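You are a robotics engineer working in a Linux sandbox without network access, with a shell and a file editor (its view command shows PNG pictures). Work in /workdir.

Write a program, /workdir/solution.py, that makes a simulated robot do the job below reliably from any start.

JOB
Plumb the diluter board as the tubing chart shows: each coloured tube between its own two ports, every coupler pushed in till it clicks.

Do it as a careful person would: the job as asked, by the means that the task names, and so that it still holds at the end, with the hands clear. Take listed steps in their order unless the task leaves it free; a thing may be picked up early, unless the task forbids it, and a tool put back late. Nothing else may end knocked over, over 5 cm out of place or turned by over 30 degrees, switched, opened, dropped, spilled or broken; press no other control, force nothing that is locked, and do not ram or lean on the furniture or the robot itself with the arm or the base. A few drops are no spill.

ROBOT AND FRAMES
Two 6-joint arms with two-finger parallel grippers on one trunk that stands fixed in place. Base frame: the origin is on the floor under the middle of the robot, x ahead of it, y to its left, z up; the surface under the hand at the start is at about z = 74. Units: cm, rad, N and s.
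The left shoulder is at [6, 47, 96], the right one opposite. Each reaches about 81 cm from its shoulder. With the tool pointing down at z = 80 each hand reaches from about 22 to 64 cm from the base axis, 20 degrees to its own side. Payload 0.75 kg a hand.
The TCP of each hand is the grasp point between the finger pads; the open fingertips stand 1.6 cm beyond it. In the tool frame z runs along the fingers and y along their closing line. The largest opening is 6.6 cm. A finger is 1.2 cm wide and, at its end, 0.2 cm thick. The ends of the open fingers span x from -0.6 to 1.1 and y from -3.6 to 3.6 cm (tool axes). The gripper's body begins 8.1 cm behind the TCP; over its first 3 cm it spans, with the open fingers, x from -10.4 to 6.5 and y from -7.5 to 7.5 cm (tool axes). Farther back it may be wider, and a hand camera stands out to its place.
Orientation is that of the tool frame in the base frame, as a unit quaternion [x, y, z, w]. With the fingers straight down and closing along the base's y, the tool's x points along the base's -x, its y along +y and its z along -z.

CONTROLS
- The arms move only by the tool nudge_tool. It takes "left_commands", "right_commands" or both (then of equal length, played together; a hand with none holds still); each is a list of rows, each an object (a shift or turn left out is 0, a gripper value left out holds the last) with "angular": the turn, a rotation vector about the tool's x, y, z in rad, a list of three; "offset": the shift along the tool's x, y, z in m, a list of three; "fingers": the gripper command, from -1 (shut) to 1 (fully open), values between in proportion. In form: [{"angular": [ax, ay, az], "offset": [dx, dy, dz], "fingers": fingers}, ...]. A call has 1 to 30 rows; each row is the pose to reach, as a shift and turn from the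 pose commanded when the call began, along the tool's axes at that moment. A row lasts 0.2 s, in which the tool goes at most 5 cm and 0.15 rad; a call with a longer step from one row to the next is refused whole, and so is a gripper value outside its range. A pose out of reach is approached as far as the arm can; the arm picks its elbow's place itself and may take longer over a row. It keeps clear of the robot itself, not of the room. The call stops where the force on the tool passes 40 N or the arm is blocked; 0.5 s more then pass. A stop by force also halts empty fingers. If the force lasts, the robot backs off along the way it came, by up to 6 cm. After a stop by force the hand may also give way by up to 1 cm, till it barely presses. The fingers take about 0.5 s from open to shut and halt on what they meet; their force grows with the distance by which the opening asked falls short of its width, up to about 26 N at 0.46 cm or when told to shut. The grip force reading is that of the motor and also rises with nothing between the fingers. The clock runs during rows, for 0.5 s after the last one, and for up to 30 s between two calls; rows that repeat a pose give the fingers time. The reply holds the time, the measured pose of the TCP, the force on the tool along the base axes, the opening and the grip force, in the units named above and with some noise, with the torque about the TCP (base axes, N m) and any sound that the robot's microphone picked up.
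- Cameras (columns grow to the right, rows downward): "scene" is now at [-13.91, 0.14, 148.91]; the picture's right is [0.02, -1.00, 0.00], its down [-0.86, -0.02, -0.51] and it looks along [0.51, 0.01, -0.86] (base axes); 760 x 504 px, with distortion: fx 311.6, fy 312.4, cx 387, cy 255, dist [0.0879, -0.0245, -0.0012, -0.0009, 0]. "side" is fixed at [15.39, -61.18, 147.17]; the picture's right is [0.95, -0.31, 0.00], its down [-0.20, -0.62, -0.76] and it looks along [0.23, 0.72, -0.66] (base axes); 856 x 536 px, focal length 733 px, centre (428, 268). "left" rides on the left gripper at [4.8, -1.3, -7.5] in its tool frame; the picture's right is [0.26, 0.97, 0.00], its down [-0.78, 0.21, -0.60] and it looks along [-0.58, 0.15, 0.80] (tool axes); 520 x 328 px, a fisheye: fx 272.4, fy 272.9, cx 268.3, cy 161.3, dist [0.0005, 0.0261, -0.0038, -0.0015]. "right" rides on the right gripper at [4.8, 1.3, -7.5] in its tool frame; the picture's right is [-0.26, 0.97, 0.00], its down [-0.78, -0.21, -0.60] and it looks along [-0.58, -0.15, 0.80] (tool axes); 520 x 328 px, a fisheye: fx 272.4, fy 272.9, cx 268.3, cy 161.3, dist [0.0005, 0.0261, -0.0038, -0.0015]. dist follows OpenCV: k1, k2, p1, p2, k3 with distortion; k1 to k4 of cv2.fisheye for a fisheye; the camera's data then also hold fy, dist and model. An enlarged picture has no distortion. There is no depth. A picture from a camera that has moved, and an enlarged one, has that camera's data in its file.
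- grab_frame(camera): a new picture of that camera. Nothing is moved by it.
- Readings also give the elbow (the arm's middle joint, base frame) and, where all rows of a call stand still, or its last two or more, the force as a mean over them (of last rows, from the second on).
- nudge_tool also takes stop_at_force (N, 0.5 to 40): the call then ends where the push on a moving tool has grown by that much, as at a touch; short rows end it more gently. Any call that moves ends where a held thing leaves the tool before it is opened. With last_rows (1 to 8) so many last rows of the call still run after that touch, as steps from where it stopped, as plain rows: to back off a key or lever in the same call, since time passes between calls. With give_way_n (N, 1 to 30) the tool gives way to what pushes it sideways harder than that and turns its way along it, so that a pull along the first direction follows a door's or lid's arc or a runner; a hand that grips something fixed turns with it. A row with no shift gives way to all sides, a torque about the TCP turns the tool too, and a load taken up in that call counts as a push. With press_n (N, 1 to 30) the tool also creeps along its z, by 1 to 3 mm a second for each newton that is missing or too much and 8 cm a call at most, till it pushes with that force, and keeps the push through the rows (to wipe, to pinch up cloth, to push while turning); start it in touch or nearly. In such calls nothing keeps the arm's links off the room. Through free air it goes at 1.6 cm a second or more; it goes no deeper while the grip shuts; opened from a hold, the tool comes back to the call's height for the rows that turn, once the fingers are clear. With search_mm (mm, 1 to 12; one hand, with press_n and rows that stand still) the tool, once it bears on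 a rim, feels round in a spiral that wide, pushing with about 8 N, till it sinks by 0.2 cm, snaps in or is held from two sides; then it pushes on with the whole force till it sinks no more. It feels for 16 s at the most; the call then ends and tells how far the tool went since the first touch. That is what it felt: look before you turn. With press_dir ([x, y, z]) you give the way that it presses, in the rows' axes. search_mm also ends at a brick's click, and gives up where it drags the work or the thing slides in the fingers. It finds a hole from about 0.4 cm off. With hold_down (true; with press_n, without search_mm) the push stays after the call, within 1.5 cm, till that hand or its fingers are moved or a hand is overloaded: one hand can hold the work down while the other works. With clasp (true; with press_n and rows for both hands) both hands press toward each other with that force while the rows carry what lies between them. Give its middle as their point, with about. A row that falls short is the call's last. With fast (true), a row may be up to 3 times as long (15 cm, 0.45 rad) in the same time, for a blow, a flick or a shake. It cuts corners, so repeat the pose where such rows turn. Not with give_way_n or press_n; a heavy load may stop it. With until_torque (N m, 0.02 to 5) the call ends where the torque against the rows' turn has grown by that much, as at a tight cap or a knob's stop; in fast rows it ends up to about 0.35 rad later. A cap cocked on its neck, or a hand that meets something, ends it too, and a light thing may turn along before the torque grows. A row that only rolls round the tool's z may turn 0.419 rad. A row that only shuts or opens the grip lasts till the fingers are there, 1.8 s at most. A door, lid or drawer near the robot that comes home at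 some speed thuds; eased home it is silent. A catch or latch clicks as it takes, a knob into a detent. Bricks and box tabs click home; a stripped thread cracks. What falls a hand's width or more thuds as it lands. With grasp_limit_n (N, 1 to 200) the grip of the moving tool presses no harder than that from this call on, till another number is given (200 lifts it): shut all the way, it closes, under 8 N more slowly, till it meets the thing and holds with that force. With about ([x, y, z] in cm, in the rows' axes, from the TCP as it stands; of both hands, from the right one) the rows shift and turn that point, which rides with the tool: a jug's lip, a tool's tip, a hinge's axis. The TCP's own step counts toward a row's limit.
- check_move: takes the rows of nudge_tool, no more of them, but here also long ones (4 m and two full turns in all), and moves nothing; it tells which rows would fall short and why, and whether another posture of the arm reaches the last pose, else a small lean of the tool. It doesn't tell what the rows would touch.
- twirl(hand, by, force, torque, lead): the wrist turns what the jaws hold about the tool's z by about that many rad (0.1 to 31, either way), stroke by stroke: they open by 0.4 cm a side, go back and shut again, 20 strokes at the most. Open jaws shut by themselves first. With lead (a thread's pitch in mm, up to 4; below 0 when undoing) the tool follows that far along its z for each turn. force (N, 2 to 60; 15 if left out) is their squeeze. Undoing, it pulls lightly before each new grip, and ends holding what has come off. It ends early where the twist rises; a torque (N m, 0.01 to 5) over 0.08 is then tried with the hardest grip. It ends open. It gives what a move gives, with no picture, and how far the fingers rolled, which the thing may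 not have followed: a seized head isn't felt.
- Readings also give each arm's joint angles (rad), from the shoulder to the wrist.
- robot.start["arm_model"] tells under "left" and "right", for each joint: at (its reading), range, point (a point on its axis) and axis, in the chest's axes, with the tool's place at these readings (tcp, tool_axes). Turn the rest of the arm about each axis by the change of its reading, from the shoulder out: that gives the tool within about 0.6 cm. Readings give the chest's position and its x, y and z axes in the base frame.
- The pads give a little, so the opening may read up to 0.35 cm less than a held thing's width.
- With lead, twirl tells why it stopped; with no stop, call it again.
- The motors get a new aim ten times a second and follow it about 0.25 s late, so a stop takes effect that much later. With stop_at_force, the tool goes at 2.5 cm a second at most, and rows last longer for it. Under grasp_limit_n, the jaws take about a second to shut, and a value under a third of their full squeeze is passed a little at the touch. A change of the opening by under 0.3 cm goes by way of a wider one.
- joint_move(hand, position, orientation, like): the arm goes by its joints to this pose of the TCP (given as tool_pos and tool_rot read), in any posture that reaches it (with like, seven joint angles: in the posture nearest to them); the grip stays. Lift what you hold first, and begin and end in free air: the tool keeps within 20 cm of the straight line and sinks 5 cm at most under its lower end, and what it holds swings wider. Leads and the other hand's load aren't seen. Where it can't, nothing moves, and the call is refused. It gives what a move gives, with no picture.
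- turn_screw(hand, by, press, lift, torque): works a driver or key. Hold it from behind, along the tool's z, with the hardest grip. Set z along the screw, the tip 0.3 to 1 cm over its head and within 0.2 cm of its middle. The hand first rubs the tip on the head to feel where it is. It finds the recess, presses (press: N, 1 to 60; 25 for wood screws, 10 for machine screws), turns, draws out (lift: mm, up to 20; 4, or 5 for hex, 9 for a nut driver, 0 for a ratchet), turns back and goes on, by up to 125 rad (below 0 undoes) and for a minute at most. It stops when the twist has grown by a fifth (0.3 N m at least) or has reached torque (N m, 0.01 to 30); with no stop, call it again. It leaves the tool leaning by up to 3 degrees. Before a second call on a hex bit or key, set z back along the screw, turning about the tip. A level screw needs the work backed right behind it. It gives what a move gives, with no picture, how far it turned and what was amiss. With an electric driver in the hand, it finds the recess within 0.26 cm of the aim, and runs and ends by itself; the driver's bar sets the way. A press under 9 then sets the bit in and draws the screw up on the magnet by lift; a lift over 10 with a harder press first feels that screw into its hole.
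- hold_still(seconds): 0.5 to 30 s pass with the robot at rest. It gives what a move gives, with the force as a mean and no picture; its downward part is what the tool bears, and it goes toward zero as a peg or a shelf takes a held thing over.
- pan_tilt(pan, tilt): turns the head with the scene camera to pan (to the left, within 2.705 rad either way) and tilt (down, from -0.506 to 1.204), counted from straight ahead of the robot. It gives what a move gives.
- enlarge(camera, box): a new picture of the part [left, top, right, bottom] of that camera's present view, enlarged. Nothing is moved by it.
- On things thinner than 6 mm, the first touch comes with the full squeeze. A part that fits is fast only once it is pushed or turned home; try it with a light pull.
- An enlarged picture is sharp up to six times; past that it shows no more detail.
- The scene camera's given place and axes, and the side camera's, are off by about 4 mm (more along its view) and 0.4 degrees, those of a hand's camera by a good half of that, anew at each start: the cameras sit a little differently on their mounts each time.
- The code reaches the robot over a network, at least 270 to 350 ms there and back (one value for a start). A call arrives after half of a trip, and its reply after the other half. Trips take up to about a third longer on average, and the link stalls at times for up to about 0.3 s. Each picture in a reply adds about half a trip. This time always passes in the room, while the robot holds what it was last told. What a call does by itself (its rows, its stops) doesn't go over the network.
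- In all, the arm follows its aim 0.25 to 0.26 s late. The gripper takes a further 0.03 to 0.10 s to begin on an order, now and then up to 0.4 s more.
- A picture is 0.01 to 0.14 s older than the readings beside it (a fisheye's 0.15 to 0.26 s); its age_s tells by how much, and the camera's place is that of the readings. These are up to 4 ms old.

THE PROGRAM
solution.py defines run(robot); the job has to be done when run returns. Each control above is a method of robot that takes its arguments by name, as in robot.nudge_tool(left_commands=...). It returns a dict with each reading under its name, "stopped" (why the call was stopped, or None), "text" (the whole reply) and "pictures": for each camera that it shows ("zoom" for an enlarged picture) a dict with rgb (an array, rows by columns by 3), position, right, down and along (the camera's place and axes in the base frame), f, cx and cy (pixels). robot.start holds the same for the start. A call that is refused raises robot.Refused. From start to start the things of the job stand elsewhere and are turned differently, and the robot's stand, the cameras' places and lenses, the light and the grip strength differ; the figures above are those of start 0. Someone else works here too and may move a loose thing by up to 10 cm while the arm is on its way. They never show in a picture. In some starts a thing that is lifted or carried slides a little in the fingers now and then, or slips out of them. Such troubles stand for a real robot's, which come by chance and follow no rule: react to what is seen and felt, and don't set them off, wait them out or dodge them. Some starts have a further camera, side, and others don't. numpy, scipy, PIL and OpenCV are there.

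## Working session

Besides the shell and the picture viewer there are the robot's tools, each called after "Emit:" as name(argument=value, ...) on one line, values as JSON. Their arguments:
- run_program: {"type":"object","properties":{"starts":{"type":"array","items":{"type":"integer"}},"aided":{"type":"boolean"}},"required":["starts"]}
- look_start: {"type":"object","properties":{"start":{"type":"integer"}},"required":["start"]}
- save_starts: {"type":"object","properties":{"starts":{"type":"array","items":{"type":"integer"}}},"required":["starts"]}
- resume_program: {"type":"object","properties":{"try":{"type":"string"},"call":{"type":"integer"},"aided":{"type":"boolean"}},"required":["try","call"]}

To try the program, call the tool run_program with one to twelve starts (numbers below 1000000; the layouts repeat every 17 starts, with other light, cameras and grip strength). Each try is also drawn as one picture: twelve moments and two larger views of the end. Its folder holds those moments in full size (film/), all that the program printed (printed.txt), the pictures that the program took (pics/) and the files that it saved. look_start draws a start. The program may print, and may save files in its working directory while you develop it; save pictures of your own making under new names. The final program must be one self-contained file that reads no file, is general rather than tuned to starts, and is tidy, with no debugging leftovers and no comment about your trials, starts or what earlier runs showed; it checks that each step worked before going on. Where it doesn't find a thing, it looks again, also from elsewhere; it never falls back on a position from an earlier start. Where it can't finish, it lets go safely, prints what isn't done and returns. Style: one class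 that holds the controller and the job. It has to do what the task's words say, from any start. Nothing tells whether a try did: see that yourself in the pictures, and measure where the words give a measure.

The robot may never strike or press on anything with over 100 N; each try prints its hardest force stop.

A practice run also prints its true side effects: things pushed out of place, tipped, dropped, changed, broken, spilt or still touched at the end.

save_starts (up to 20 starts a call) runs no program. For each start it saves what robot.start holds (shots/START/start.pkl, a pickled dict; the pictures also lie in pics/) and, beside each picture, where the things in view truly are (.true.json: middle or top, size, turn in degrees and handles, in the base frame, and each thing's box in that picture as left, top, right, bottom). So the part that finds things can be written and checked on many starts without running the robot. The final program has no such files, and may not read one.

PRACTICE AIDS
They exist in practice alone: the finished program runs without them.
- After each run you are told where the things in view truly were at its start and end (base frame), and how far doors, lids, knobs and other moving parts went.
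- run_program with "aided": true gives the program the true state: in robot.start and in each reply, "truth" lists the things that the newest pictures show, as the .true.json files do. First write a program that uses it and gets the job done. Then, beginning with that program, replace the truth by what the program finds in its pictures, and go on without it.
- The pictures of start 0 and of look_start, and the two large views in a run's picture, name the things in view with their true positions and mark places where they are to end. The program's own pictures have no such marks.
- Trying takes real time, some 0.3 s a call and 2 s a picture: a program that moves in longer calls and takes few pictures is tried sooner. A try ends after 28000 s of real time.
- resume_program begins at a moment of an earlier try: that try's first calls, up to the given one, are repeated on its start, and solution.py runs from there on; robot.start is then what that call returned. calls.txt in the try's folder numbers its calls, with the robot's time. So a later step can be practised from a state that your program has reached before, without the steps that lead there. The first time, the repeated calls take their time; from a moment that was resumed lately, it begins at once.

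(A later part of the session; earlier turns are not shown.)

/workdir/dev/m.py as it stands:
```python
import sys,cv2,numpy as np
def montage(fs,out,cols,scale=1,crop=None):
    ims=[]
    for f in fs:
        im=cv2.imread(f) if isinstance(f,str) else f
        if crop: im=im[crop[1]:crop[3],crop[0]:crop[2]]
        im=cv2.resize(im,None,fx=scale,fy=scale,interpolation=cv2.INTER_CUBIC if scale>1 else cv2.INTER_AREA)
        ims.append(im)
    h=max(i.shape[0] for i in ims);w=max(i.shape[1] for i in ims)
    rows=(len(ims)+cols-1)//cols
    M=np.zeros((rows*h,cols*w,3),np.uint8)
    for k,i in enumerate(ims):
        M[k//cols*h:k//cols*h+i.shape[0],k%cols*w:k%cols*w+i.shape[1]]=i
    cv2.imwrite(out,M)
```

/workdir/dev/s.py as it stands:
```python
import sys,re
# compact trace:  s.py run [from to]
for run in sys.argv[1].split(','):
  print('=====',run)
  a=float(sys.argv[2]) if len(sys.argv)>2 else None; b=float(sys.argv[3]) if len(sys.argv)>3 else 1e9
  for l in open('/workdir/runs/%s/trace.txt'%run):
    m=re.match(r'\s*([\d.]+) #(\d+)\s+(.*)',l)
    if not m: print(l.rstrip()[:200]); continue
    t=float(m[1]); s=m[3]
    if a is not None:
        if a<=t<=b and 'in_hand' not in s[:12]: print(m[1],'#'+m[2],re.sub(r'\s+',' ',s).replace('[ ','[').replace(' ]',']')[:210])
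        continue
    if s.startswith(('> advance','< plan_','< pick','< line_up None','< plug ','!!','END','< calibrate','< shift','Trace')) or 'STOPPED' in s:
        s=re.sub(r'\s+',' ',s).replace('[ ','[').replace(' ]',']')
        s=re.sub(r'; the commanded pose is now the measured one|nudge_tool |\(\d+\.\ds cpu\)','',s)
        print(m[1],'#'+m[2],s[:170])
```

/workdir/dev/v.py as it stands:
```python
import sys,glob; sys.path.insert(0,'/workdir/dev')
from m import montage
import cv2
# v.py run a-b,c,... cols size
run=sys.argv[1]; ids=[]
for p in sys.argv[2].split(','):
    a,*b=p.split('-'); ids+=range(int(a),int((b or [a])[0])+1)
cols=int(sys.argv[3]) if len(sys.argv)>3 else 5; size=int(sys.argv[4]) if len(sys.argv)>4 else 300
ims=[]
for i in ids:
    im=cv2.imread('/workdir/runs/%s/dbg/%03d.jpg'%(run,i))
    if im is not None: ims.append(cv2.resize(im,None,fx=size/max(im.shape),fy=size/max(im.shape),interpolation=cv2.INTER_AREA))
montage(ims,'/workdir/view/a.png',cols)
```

```bash
cd /workdir && python dev/v.py 013_start12 40-47 4 400; cp view/a.png view/b.png;  python dev/s.py 013_start1 42 54; python dev/s.py 013_start1 301 356 | grep -v follow; python dev/s.py 013_start1 571 590 | grep -v follow; python dev/v.py 013_start1 8,9,42-49,77,78 4 400
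```

```text
===== 013_start1
42.4 #14 follow r 29 to <[28. -45. 102.] z[0. 0. -1.]> err [-0.43 0.01 -0.07] deg 1.07 w 5.00 F [3.5 0.3 1.9] 
42.4 #15 seen blue pic7 [32.15 -16.61 74.75] [-0.05 -1. -0.] true-seen [0.45 0.21 -0.05]
42.4 #15 seen blue pic7 [33.14 13.48 74.75] [0.04 1. -0.] true-seen [0.06 0.12 -0.05]
42.4 #15 seen green pic7 [36.15 -7.84 74.75] [-0.04 -1. -0.] true-seen [0.25 0.24 -0.05]
42.4 #15 seen green pic7 [37.51 19.3 74.75] [0.06 1. -0.] true-seen [-0.11 0.1 -0.05]
42.4 #15 seen red pic7 [37.17 -19.07 74.75] [-0.02 -1. -0.] true-seen [0.33 0.37 -0.05]
42.4 #15 seen red pic7 [39.05 5.93 74.75] [0.09 1. -0.] true-seen [0.05 0.27 -0.05]
42.4 #15 seen yellow pic7 [42.43 -1.62 74.75] [-0. -1. -0.] true-seen [0.07 0.32 -0.05]
42.4 #15 seen yellow pic7 [44.62 23.4 74.75] [0.11 0.99 -0.] true-seen [-0.12 0.2 -0.05]
42.4 #15 seen black pic7 [29.43 13.26 74.75] [0. 1. -0.] true-seen [0.07 0.14 -0.05]
42.4 #15 seen black pic7 [31.48 -24.88 74.75] [0.11 -0.99 -0.] true-seen [0.42 0.28 -0.05]
42.4 #15 > advance blue
42.4 #15 > plan_plugging blue
42.4 #15 < plan_plugging (13.61, (12.72, left, <[33.09 11.91 75.78] z[0.02 0.62 -0.79]>, ([0.6 0. 1.78], [0.79 -0. 0.62]), splitter A, ([42.28 25.71 80.5], [59.4 19.5 82.5]), -1.22), [45 items]) (0.2s cpu)
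42.4 #15 > pick left blue <[33.09 11.91 75.78] z[0.02 0.62 -0.79]> ([0.6 0. 1.78], [0.79 -0. 0.62])
50.8 #16 follow l 27 to <[32.99 9.33 81.19] z[0.02 0.62 -0.79]> err [0.03 0.46 -0.27] deg 1.36 w 5.00 F [-4.7 8. 2.6] 
50.8 #17 fit_coupler pic8 blue guess [33.14 13.48 74.75] [0.04 1. 0.] d [-0.19 -0.76 -0.69] ax [0.06 0.99 -0.11] deg 6.39 m 0.91 0.89
53.2 #18 follow l 4 to <[32.8 10.21 77.08] z[0.04 0.61 -0.79]> err [-0.23 -0.22 -0.12] deg 0.99 w 2.71 F [0.9 -2.2 2.6] 
53.2 #19 fit_coupler pic9 blue guess [32.95 12.72 74.06] [0.06 0.99 -0.11] d [0.14 -0.04 0.16] ax [0.14 0.99 -0.09] deg 4.41 m 0.90 0.46
53.2 #19 < pick None (0.4s cpu)
53.2 #19 > let_go left
 [ 0.79 -0.02  0.61]]
 [ 0.79 -0.01  0.61]]
 [ 0.8  -0.01  0.59]]) (0.5s cpu)
 [ 0.8  -0.01  0.59]]
 [ 0.8  -0.01  0.59]]
 [ 0.91 -0.03  0.41]]
 [ 0.84 -0.02  0.54]]
 [ 0.81  0.    0.59]]
 [ 0.81  0.01  0.59]]
 [ 0.81  0.    0.59]]) (0.6s cpu)
 [0.83 0.   0.56]]
 [0.83 0.01 0.56]]
 [0.82 0.02 0.57]]) (0.5s cpu)
 [0.82 0.02 0.57]]
 [0.82 0.02 0.57]]
 [0.72 0.01 0.69]]
 [0.72 0.01 0.7 ]]
 [0.71 0.01 0.7 ]]) (0.5s cpu)
 [0.71 0.01 0.7 ]]
 [0.71 0.01 0.7 ]]
 [0.71 0.01 0.7 ]]
 [0.71 0.01 0.7 ]]
 [0.71 0.01 0.7 ]]) (0.8s cpu)
 [ 0.75  0.03  0.66]]
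 [ 0.78  0.01  0.63]]
 [ 0.8   0.    0.6 ]]) (0.6s cpu)
===== 013_start1
 [ 0.79 -0.02  0.61]]
 [ 0.79 -0.01  0.61]]
 [ 0.8  -0.01  0.59]]) (0.5s cpu)
 [ 0.8  -0.01  0.59]]
 [ 0.8  -0.01  0.59]]
 [ 0.91 -0.03  0.41]]
 [ 0.84 -0.02  0.54]]
 [ 0.81  0.    0.59]]
 [ 0.81  0.01  0.59]]
 [ 0.81  0.    0.59]]) (0.6s cpu)
301.4 #138 < advance None (1.4s cpu)
301.4 #139 seen blue pic43 [41.8 3.95 74.75] [-0.88 -0.47 -0.] true-seen [-0.2 0.15 0.15]
301.4 #139 seen blue pic43 [56.88 -39.6 74.75] [-0.95 0.31 -0.] true-seen [-15.28 43.7 0.15]
301.4 #139 seen green pic43 [45.05 -23.95 74.75] [-0.41 -0.91 -0.] true-seen [0.35 0.55 0.05]
301.4 #139 seen green pic43 [54.25 0.68 76.28] [0.54 0.67 -0.51] true-seen [-0.55 0.52 0.52]
301.4 #139 seen red pic43 [38.88 5.9 74.75] [0.11 0.99 -0.] true-seen [0.02 0.3 -0.05]
301.4 #139 seen red pic43 [37.16 -19.14 74.75] [-0.02 -1. -0.] true-seen [0.34 0.34 -0.05]
301.4 #139 seen yellow pic43 [44.62 23.42 74.75] [0.07 1. -0.] true-seen [-0.12 0.18 -0.05]
301.4 #139 seen yellow pic43 [42.37 -1.57 74.75] [-0.1 -0.99 -0.] true-seen [0.13 0.27 -0.05]
301.4 #139 seen black pic43 [37.18 1.32 75.66] [-0.43 0.44 -0.79] true-seen [0.92 -0.02 -0.46]
301.4 #139 > advance black
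301.4 #139 > plan_plugging black
301.4 #139 < plan_plugging (1.15, (0.90, left, <[37.58 1.19 77.35] z[0.01 -0.3 -0.95]>, ([0.76 0. 1.58], [0.79 0. 0.62]), capillary out, ([51.6 3.09 82.5]), -1.40), [15 items]) (0.3s cpu)
301.4 #139 > pick left black <[37.58 1.19 77.35] z[0.01 -0.3 -0.95]> ([0.76 0. 1.58], [0.79 0. 0.62])
309.1 #141 fit_coupler pic44 black guess [37.18 1.32 75.66] [-0.43 0.44 -0.79] d [1.04 -0.89 -0.47] ax [-0.61 0.61 -0.51] deg 21.61 m 0.79 0.91
312.0 #143 fit_coupler pic45 black guess [38.22 0.43 75.19] [-0.61 0.61 -0.51] d [-0.03 0.08 -0.28] ax [-0.61 0.58 -0.54] deg 2.47 m 0.77 0.78
316.6 #147 fit_coupler pic46 black guess [38.19 0.51 74.91] [-0.61 0.58 -0.54] d [-0.26 0.34 -0.02] ax [-0.65 0.6 -0.46] deg 5.24 m 0.73 0.78
319.4 #149 !! nudge_tool None left hand out of reach, approached as far as the arm can: row 1 (row 1: joint 2 at its end (1 is at the shoulder); short by 0.7 cm and 0.035 rad)
320.6 #151 fit_coupler pic47 black guess [37.93 0.85 74.89] [-0.65 0.6 -0.46] d [-0.5 0.24 -0.25] ax [-0.69 0.63 -0.35] deg 7.10 m 0.68 0.78
320.6 #151 < pick None (0.8s cpu)
320.6 #151 > let_go left
322.3 #152 grip l 2.70 -> 2.67 0.10
322.3 #152 < let_go None (0.0s cpu)
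329.0 #153 < advance None (1.0s cpu)
329.0 #154 seen blue pic48 [42.13 4.67 74.75] [-0.92 -0.4 -0.] true-seen [-0.23 0.13 0.15]
329.0 #154 seen blue pic48 [65.83 21.67 74.75] [0.19 0.98 -0.] true-seen [-0.63 0.33 0.45]
329.0 #154 seen green pic48 [45.04 -23.95 74.75] [-0.41 -0.91 -0.] true-seen [0.36 0.55 0.05]
329.0 #154 seen green pic48 [54.21 0.69 76.31] [0.54 0.65 -0.53] true-seen [-0.51 0.51 0.49]
329.0 #154 seen red pic48 [37.15 -19.08 74.75] [-0.02 -1. -0.] true-seen [0.35 0.28 -0.05]
329.0 #154 seen red pic48 [38.87 5.89 74.75] [0.13 0.99 -0.] true-seen [-0.07 0.31 -0.05]
329.0 #154 seen yellow pic48 [44.61 23.4 74.75] [0.09 1. -0.] true-seen [-0.11 0.2 -0.05]
329.0 #154 seen yellow pic48 [42.38 -1.56 74.75] [-0.11 -0.99 -0.] true-seen [0.12 0.26 -0.05]
329.0 #154 seen black pic48 [37.24 1.53 75.7] [-0.28 0.52 -0.81] true-seen [0.16 0.37 -0.7]
329.0 #154 > advance black
329.0 #154 > plan_plugging black
329.0 #154 < plan_plugging (1.04, (1.04, left, <[37.07 1.02 77.36] z[0.44 0.02 -0.9]>, ([0.76 0. 1.58], [0.79 0. 0.62]), capillary out, ([51.6 3.09 82.5]), -0.17), [15 items]) (0.2s cpu)
329.0 #154 > pick left black <[37.07 1.02 77.36] z[0.44 0.02 -0.9]> ([0.76 0. 1.58], [0.79 0. 0.62])
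336.8 #156 fit_coupler pic49 black guess [37.24 1.53 75.7] [-0.28 0.52 -0.81] d [-0.86 -0.27 0.26] ax [-0.19 0.4 -0.9] deg 10.02 m 0.68 0.46
336.8 #156 < pick None (0.3s cpu)
336.8 #156 > let_go left
338.8 #157 grip l 2.70 -> 2.67 0.00
340.1 #158 < let_go None (0.0s cpu)
345.7 #159 < advance None (0.6s cpu)
345.7 #160 seen blue pic50 [42.13 4.67 74.75] [-0.92 -0.4 -0.] true-seen [-0.23 0.13 0.15]
345.7 #160 seen blue pic50 [65.79 21.67 74.75] [0.17 0.99 -0.] true-seen [-0.59 0.33 0.45]
345.7 #160 seen green pic50 [45.07 -23.9 74.75] [-0.43 -0.9 -0.] true-seen [0.33 0.5 0.05]
345.7 #160 seen green pic50 [54.21 0.65 76.33] [0.55 0.64 -0.54] true-seen [-0.51 0.55 0.47]
345.7 #160 seen red pic50 [37.16 -19.09 74.75] [-0.02 -1. -0.] true-seen [0.34 0.29 -0.05]
345.7 #160 seen red pic50 [38.79 5.92 74.75] [0.09 1. -0.] true-seen [0.01 0.28 -0.05]
345.7 #160 seen yellow pic50 [44.63 23.41 74.75] [0.08 1. -0.] true-seen [-0.13 0.19 -0.05]
345.7 #160 seen yellow pic50 [42.37 -1.59 74.75] [-0.1 -1. -0.] true-seen [0.13 0.29 -0.05]
345.7 #160 seen black pic50 [37.15 1.63 75.7] [-0.25 0.53 -0.81] true-seen [0.25 0.27 -0.7]
345.7 #160 > advance black
345.7 #160 > plan_plugging black
345.7 #160 < plan_plugging (3.98, (2.79, left, <[37.85 1.44 77.3] z[-0.46 -0.32 -0.83]>, ([0.76 -0. 1.58], [0.79 0. 0.62]), capillary out, ([51.6 3.09 82.5]), -1.40), [25 items]) (0.3s cpu)
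345.7 #160 > pick left black <[37.85 1.44 77.3] z[-0.46 -0.32 -0.83]> ([0.76 -0. 1.58], [0.79 0. 0.62])
354.4 #162 fit_coupler pic51 black guess [37.15 1.63 75.7] [-0.25 0.53 -0.81] d [0.76 0.83 -0.23] ax [-0.36 0.22 -0.9] deg 19.52 m 0.69 0.39
354.4 #162 < pick None (0.3s cpu)
354.4 #162 > let_go left
 [0.83 0.   0.56]]
 [0.83 0.01 0.56]]
 [0.82 0.02 0.57]]) (0.5s cpu)
 [0.82 0.02 0.57]]
 [0.82 0.02 0.57]]
 [0.72 0.01 0.69]]
 [0.72 0.01 0.7 ]]
 [0.71 0.01 0.7 ]]) (0.5s cpu)
 [0.71 0.01 0.7 ]]
 [0.71 0.01 0.7 ]]
 [0.71 0.01 0.7 ]]
 [0.71 0.01 0.7 ]]
 [0.71 0.01 0.7 ]]) (0.8s cpu)
 [ 0.75  0.03  0.66]]
 [ 0.78  0.01  0.63]]
 [ 0.8   0.    0.6 ]]) (0.6s cpu)
===== 013_start1
 [ 0.79 -0.02  0.61]]
 [ 0.79 -0.01  0.61]]
 [ 0.8  -0.01  0.59]]) (0.5s cpu)
 [ 0.8  -0.01  0.59]]
 [ 0.8  -0.01  0.59]]
 [ 0.91 -0.03  0.41]]
 [ 0.84 -0.02  0.54]]
 [ 0.81  0.    0.59]]
 [ 0.81  0.01  0.59]]
 [ 0.81  0.    0.59]]) (0.6s cpu)
 [0.83 0.   0.56]]
 [0.83 0.01 0.56]]
 [0.82 0.02 0.57]]) (0.5s cpu)
 [0.82 0.02 0.57]]
 [0.82 0.02 0.57]]
 [0.72 0.01 0.69]]
 [0.72 0.01 0.7 ]]
 [0.71 0.01 0.7 ]]) (0.5s cpu)
 [0.71 0.01 0.7 ]]
 [0.71 0.01 0.7 ]]
 [0.71 0.01 0.7 ]]
 [0.71 0.01 0.7 ]]
 [0.71 0.01 0.7 ]]) (0.8s cpu)
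 [ 0.75  0.03  0.66]]
 [ 0.78  0.01  0.63]]
 [ 0.8   0.    0.6 ]]) (0.6s cpu)
571.9 #270 < advance None (1.4s cpu)
571.9 #271 seen blue pic77 [43.44 2.6 74.75] [-0.85 -0.53 -0.] true-seen [-0.14 0.2 0.15]
571.9 #271 seen blue pic77 [56.89 -39.57 74.75] [-0.95 0.33 -0.] true-seen [-13.59 42.37 0.15]
571.9 #271 seen green pic77 [44.99 -23.54 74.75] [-0.23 -0.97 -0.] true-seen [0.41 0.44 0.05]
571.9 #271 seen green pic77 [53.75 0.87 75.95] [0.26 0.97 -0.] true-seen [-0.45 0.53 0.55]
571.9 #271 seen red pic77 [37.17 -19.06 74.75] [-0.02 -1. -0.] true-seen [0.33 0.26 -0.05]
571.9 #271 seen red pic77 [38.77 5.91 74.75] [0.08 1. -0.] true-seen [0.03 0.29 -0.05]
571.9 #271 seen yellow pic77 [46.95 -5.69 77.19] [-0.2 -0.25 -0.95] true-seen [0.75 0.29 -0.99]
571.9 #271 seen black pic77 [35.05 -1.72 75.72] [-0.49 0.3 -0.82] true-seen [0.45 0.32 -0.62]
571.9 #271 > advance yellow
571.9 #271 > plan_plugging yellow
571.9 #271 < plan_plugging (0.66, (0.66, right, <[46.55 -5.56 78.89] z[0.59 0.11 -0.8]>, ([0.76 0. 1.58], [0.79 -0. 0.62]), valve out, ([51.42 -11.4 82.5]), 0.00), [11 items]) (0.2s cpu)
571.9 #271 > pick right yellow <[46.55 -5.56 78.89] z[0.59 0.11 -0.8]> ([0.76 0. 1.58], [0.79 -0. 0.62])
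579.7 #273 fit_coupler pic78 yellow guess [46.95 -5.69 77.19] [-0.2 -0.25 -0.95] d [0.44 0.31 -0.81] ax [0.33 -0.05 -0.94] deg 32.77 m 0.81 0.41
579.7 #273 < pick None (0.3s cpu)
579.7 #273 > let_go right
581.8 #274 grip r 2.70 -> 2.75 0.00
583.1 #275 < let_go None (0.0s cpu)
588.2 #276 < advance None (0.5s cpu)
588.2 #276 END seated {mixer A:black, mixer B:yellow}
```

View /workdir/view/b.png

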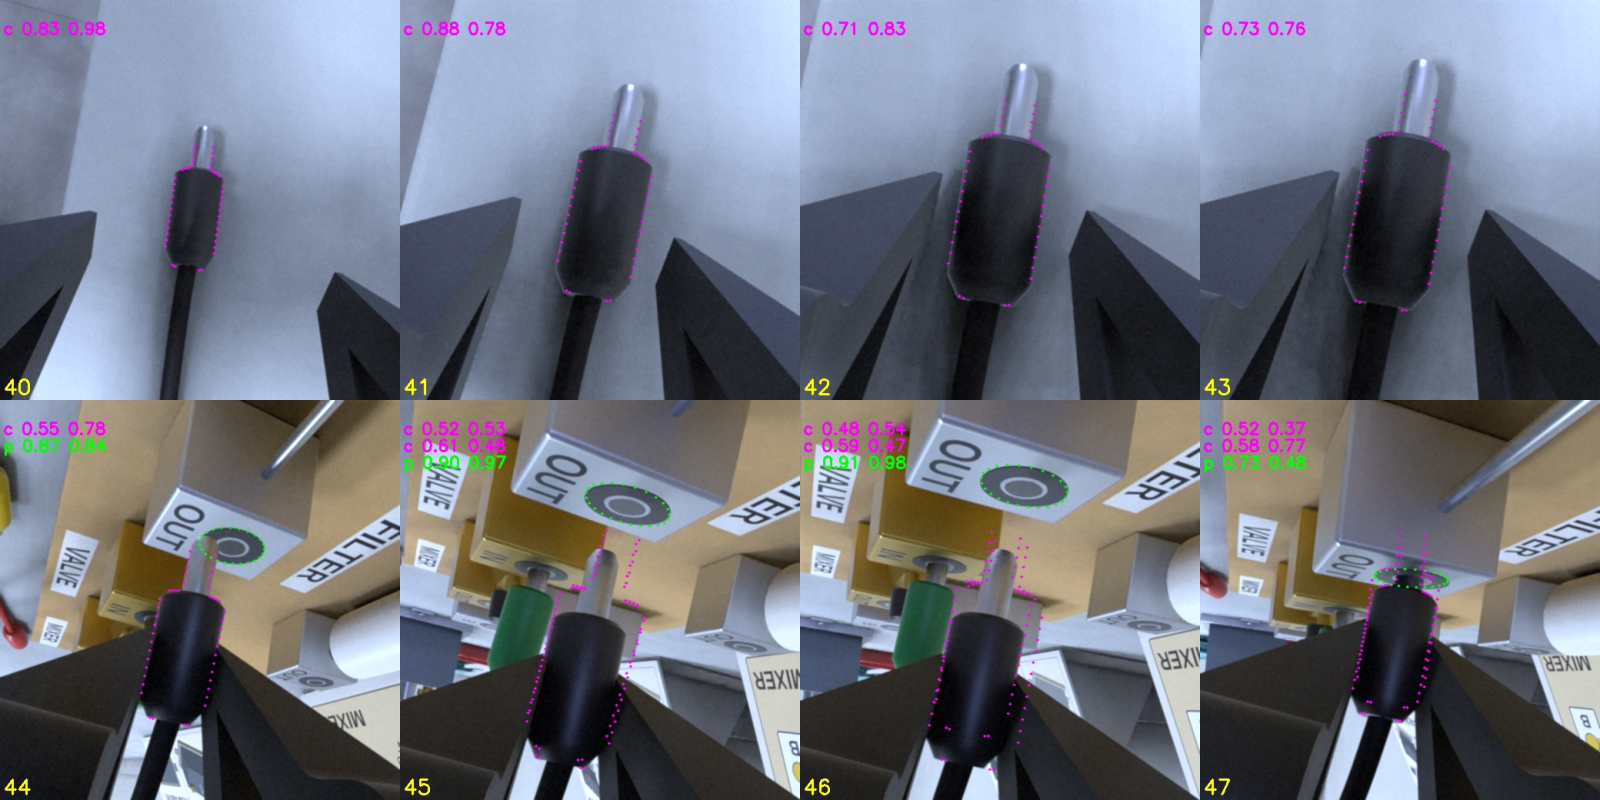

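View /workdir/view/a.png

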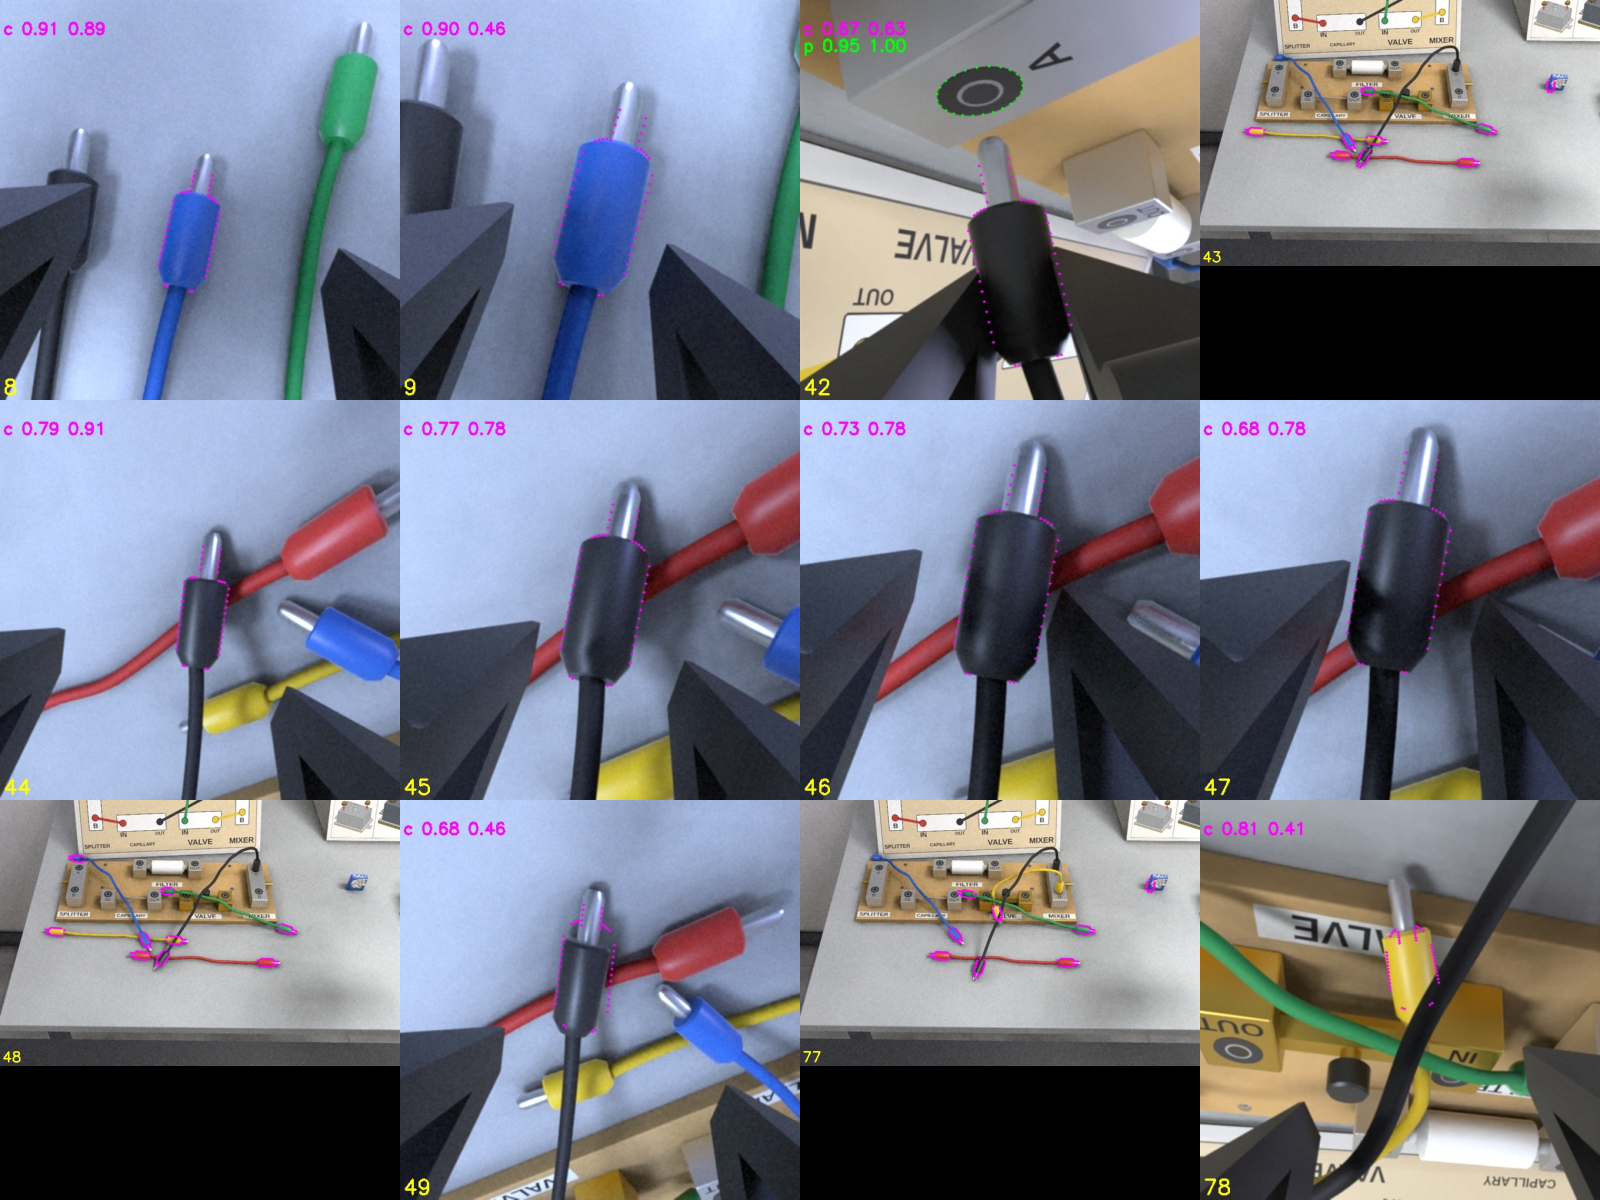

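```bash
cd /workdir; wc -l src/*.py dev/*.py; cat dev/build.sh; cat src/a_geom.py
```

```text
   186 src/a_geom.py
   362 src/b_vision.py
   126 src/c_plan.py
   560 src/d_job.py
    65 dev/base.py
    31 dev/cam.py
    22 dev/col.py
    21 dev/e1.py
    33 dev/e2.py
    28 dev/e3.py
    18 dev/e4.py
    17 dev/e5.py
    30 dev/e6.py
    38 dev/e7.py
     9 dev/env.py
    11 dev/f1.py
    11 dev/f2.py
     9 dev/f3.py
    16 dev/fits.py
    22 dev/fr.py
    35 dev/j1.py
    10 dev/j2.py
    10 dev/j3.py
    13 dev/j4.py
    22 dev/kin.py
     7 dev/logs.py
    14 dev/m.py
    35 dev/p1.py
     7 dev/r1.py
    14 dev/r2.py
    16 dev/s.py
    58 dev/sv1.py
    14 dev/t1.py
    48 dev/t2.py
    30 dev/t3.py
    18 dev/t4.py
   111 dev/tail.py
    13 dev/v.py
  2090 total
#!/bin/bash
# build.sh [extra]  -> dev build;  build.sh final -> clean build
cd /workdir
if [ "$1" = final ]; then cat src/*.py > solution.py; else cat src/*.py dev/tail.py $1 > solution.py; fi
python -m py_compile solution.py && wc -l solution.py
"""Plumb the diluter board as its tubing chart shows.

Lengths are in cm and angles in rad. A pose is a 4 x 4 matrix in the base frame. A coupler is
a pair (centre, axis), its axis pointing from the tube to the steel stem.
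"""
import functools
import itertools

import cv2
import numpy as np
from scipy.optimize import linear_sum_assignment
from scipy.spatial import cKDTree
from scipy.spatial.distance import cdist
from scipy.spatial.transform import Rotation

UP = np.array([0.0, 0.0, 1.0])
SIDE = {"left": 1, "right": -1}
TABLE_Z = 74.0

# The board, in its own frame (x away from the robot, y to the left, z as in the base frame).
PORTS = {
    "splitter A": (3.2, 19.0), "splitter B": (-3.2, 19.0),
    "filter in": (4.8, 6.0), "filter out": (4.8, -6.0),
    "capillary in": (-4.4, 12.0), "capillary out": (-4.4, 2.5),
    "valve in": (-4.4, -4.0), "valve out": (-4.4, -12.0),
    "mixer A": (3.2, -19.0), "mixer B": (-3.2, -19.0),
}
PORT_XY = np.array(list(PORTS.values()))
PORT_Z = 78.1
RING_RADIUS, RING_HEIGHT = 0.83, 0.04


# ---------------------------------------------------------------- geometry

def unit(vector):
    vector = np.asarray(vector, float)
    return vector / np.linalg.norm(vector, axis=-1, keepdims=True)


def distance(a, b):
    return float(np.linalg.norm(np.subtract(a, b)))


def angle_between(a, b):
    return float(np.arccos(np.clip(unit(a) @ unit(b), -1, 1)))


def level(heading):
    return np.array([np.cos(heading), np.sin(heading), 0.0])


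def heading_of(vector):
    return float(np.arctan2(vector[1], vector[0]))


def wrapped(angle):
    return (angle + np.pi) % (2 * np.pi) - np.pi


def turn(rotvec):
    return cv2.Rodrigues(np.asarray(rotvec, float))[0]


def rotvec_of(pose):
    return Rotation.from_matrix(pose[:3, :3]).as_rotvec()


def axes(z, x):
    """The rotation with this z axis whose x axis is nearest to x."""
    z = unit(z)
    x = unit(x - z * np.dot(x, z))
    return np.column_stack([x, np.cross(z, x), z])


def pose_of(position, rotation):
    pose = np.eye(4)
    pose[:3, :3], pose[:3, 3] = rotation, position
    return pose


def shifted(pose, shift):
    return pose_of(pose[:3, 3] + shift, pose[:3, :3])


def inverse(pose):
    return pose_of(-pose[:3, :3].T @ pose[:3, 3], pose[:3, :3].T)


def carry(pose, points):
    return np.asarray(points, float) @ pose[:3, :3].T + pose[:3, 3]


def straight(start, end, stride=3.0, swing=0.1):
    """Evenly spaced poses from start (left out) to end."""
    shift, spin = end[:3, 3] - start[:3, 3], rotvec_of(inverse(start) @ end)
    count = int(max(np.linalg.norm(shift) / stride, np.linalg.norm(spin) / swing)) + 1
    return [pose_of(start[:3, 3] + shift * part, start[:3, :3] @ turn(spin * part))
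            for part in np.arange(1, count + 1) / count]


# ---------------------------------------------------------------- the arms

UPPER_ARM, FOREARM, HAND = np.hypot(30, 6), 30.0, 20.0
ELBOW_OFFSET = np.arctan2(6, 30)
FLANGE = np.array([[0.0, 0, 1], [0, 1, 0], [-1, 0, 0]])
JOINTS_LOW = np.array([-2.9, -1.7, 0.15, -2.85, 0.25, -2.9])
JOINTS_HIGH = np.array([2.9, 1.17, 2.95, 2.85, 2.1, 2.9])


def shoulder(hand):
    return np.array([6.0, 47.0 * SIDE[hand], 96.0])


def tool_at(hand, joints):
    """Forward kinematics."""
    sign = -SIDE[hand]
    swivel = turn([0, 0, sign * joints[0]])
    elbow = shoulder(hand) + swivel @ turn([0, joints[1] + ELBOW_OFFSET, 0]) @ UP * UPPER_ARM
    forearm = swivel @ turn([0, joints[1] + joints[2] - np.pi / 2, 0])
    flange = (forearm @ turn([sign * joints[3], 0, 0]) @ turn([0, joints[4], 0])
              @ turn([sign * joints[5], 0, 0]))
    return pose_of(elbow + forearm[:, 0] * FOREARM + flange[:, 0] * HAND, flange @ FLANGE)


def joints_for(hand, pose):
    """Inverse kinematics, elbow up and wrist unflipped; beyond reach the arm is stretched."""
    sign = -SIDE[hand]
    wrist = pose[:3, 3] - pose[:3, 2] * HAND - shoulder(hand)
    span = np.linalg.norm(wrist)
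    swivel, rise = heading_of(wrist), np.arcsin(wrist[2] / span)
    difference = UPPER_ARM ** 2 - FOREARM ** 2
    upper = rise + np.arccos(np.clip((span ** 2 + difference) / (2 * UPPER_ARM * span), -1, 1))
    fore = np.arccos(np.clip((span ** 2 - difference) / (2 * FOREARM * span), -1, 1)) - rise
    lift = np.pi / 2 - upper - ELBOW_OFFSET
    rest = (turn([0, 0, swivel]) @ turn([0, fore, 0])).T @ pose[:3, :3] @ FLANGE.T
    return np.array([sign * swivel, lift, fore + np.pi / 2 - lift,
                     sign * np.arctan2(rest[1, 0], -rest[2, 0]),
                     np.arccos(np.clip(rest[0, 0], -1, 1)),
                     sign * np.arctan2(rest[0, 1], rest[0, 2])])


def joint_margin(joints):
    return float(np.min(np.minimum(joints - JOINTS_LOW, JOINTS_HIGH - joints)))


def by_joints(hand, start, end):
    """Poses from start (left out) to end, the joints turning in proportion."""
    first, last = joints_for(hand, start), joints_for(hand, end)
    count = int(np.abs(last - first).max() / 0.1) + 1
    while True:
        path = [tool_at(hand, joints) for joints in np.linspace(first, last, count + 1)]
        if all(len(straight(a, b, 4.0, 0.11)) == 1 for a, b in zip(path, path[1:])):
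            return path[1:]
        count += max(1, count // 8)


# ---------------------------------------------------------------- cameras

def camera_pose(picture):
    left, _, right = np.linalg.svd(
        np.column_stack([picture["right"], picture["down"], picture["along"]]))
    return pose_of(picture["position"], left @ right)


def project(picture, points):
    """Pixels of base-frame points, as the picture would show them without distortion."""
    local = carry(picture["view"], points)
    depth = np.maximum(local[..., 2:], 0.1)
    return local[..., :2] / depth * picture["f"] + [picture["cx"], picture["cy"]]


def sight(picture, pixels):
    """Unit directions, in the base frame, in which the camera sees these pixels."""
    flat = (np.asarray(pixels, float) - [picture["cx"], picture["cy"]]) / picture["f"]
    local = np.concatenate([flat, np.ones_like(flat[..., :1])], axis=-1)
    return unit(local @ picture["view"][:3, :3])


def at_height(picture, pixels, z):
    rays = sight(picture, pixels)
    return picture["eye"] + rays * (z - picture["eye"][2]) / rays[..., 2:]


def sample(image, pixels):
    return cv2.remap(image, pixels.astype(np.float32), None, cv2.INTER_LINEAR,
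                     borderMode=cv2.BORDER_REPLICATE)
```

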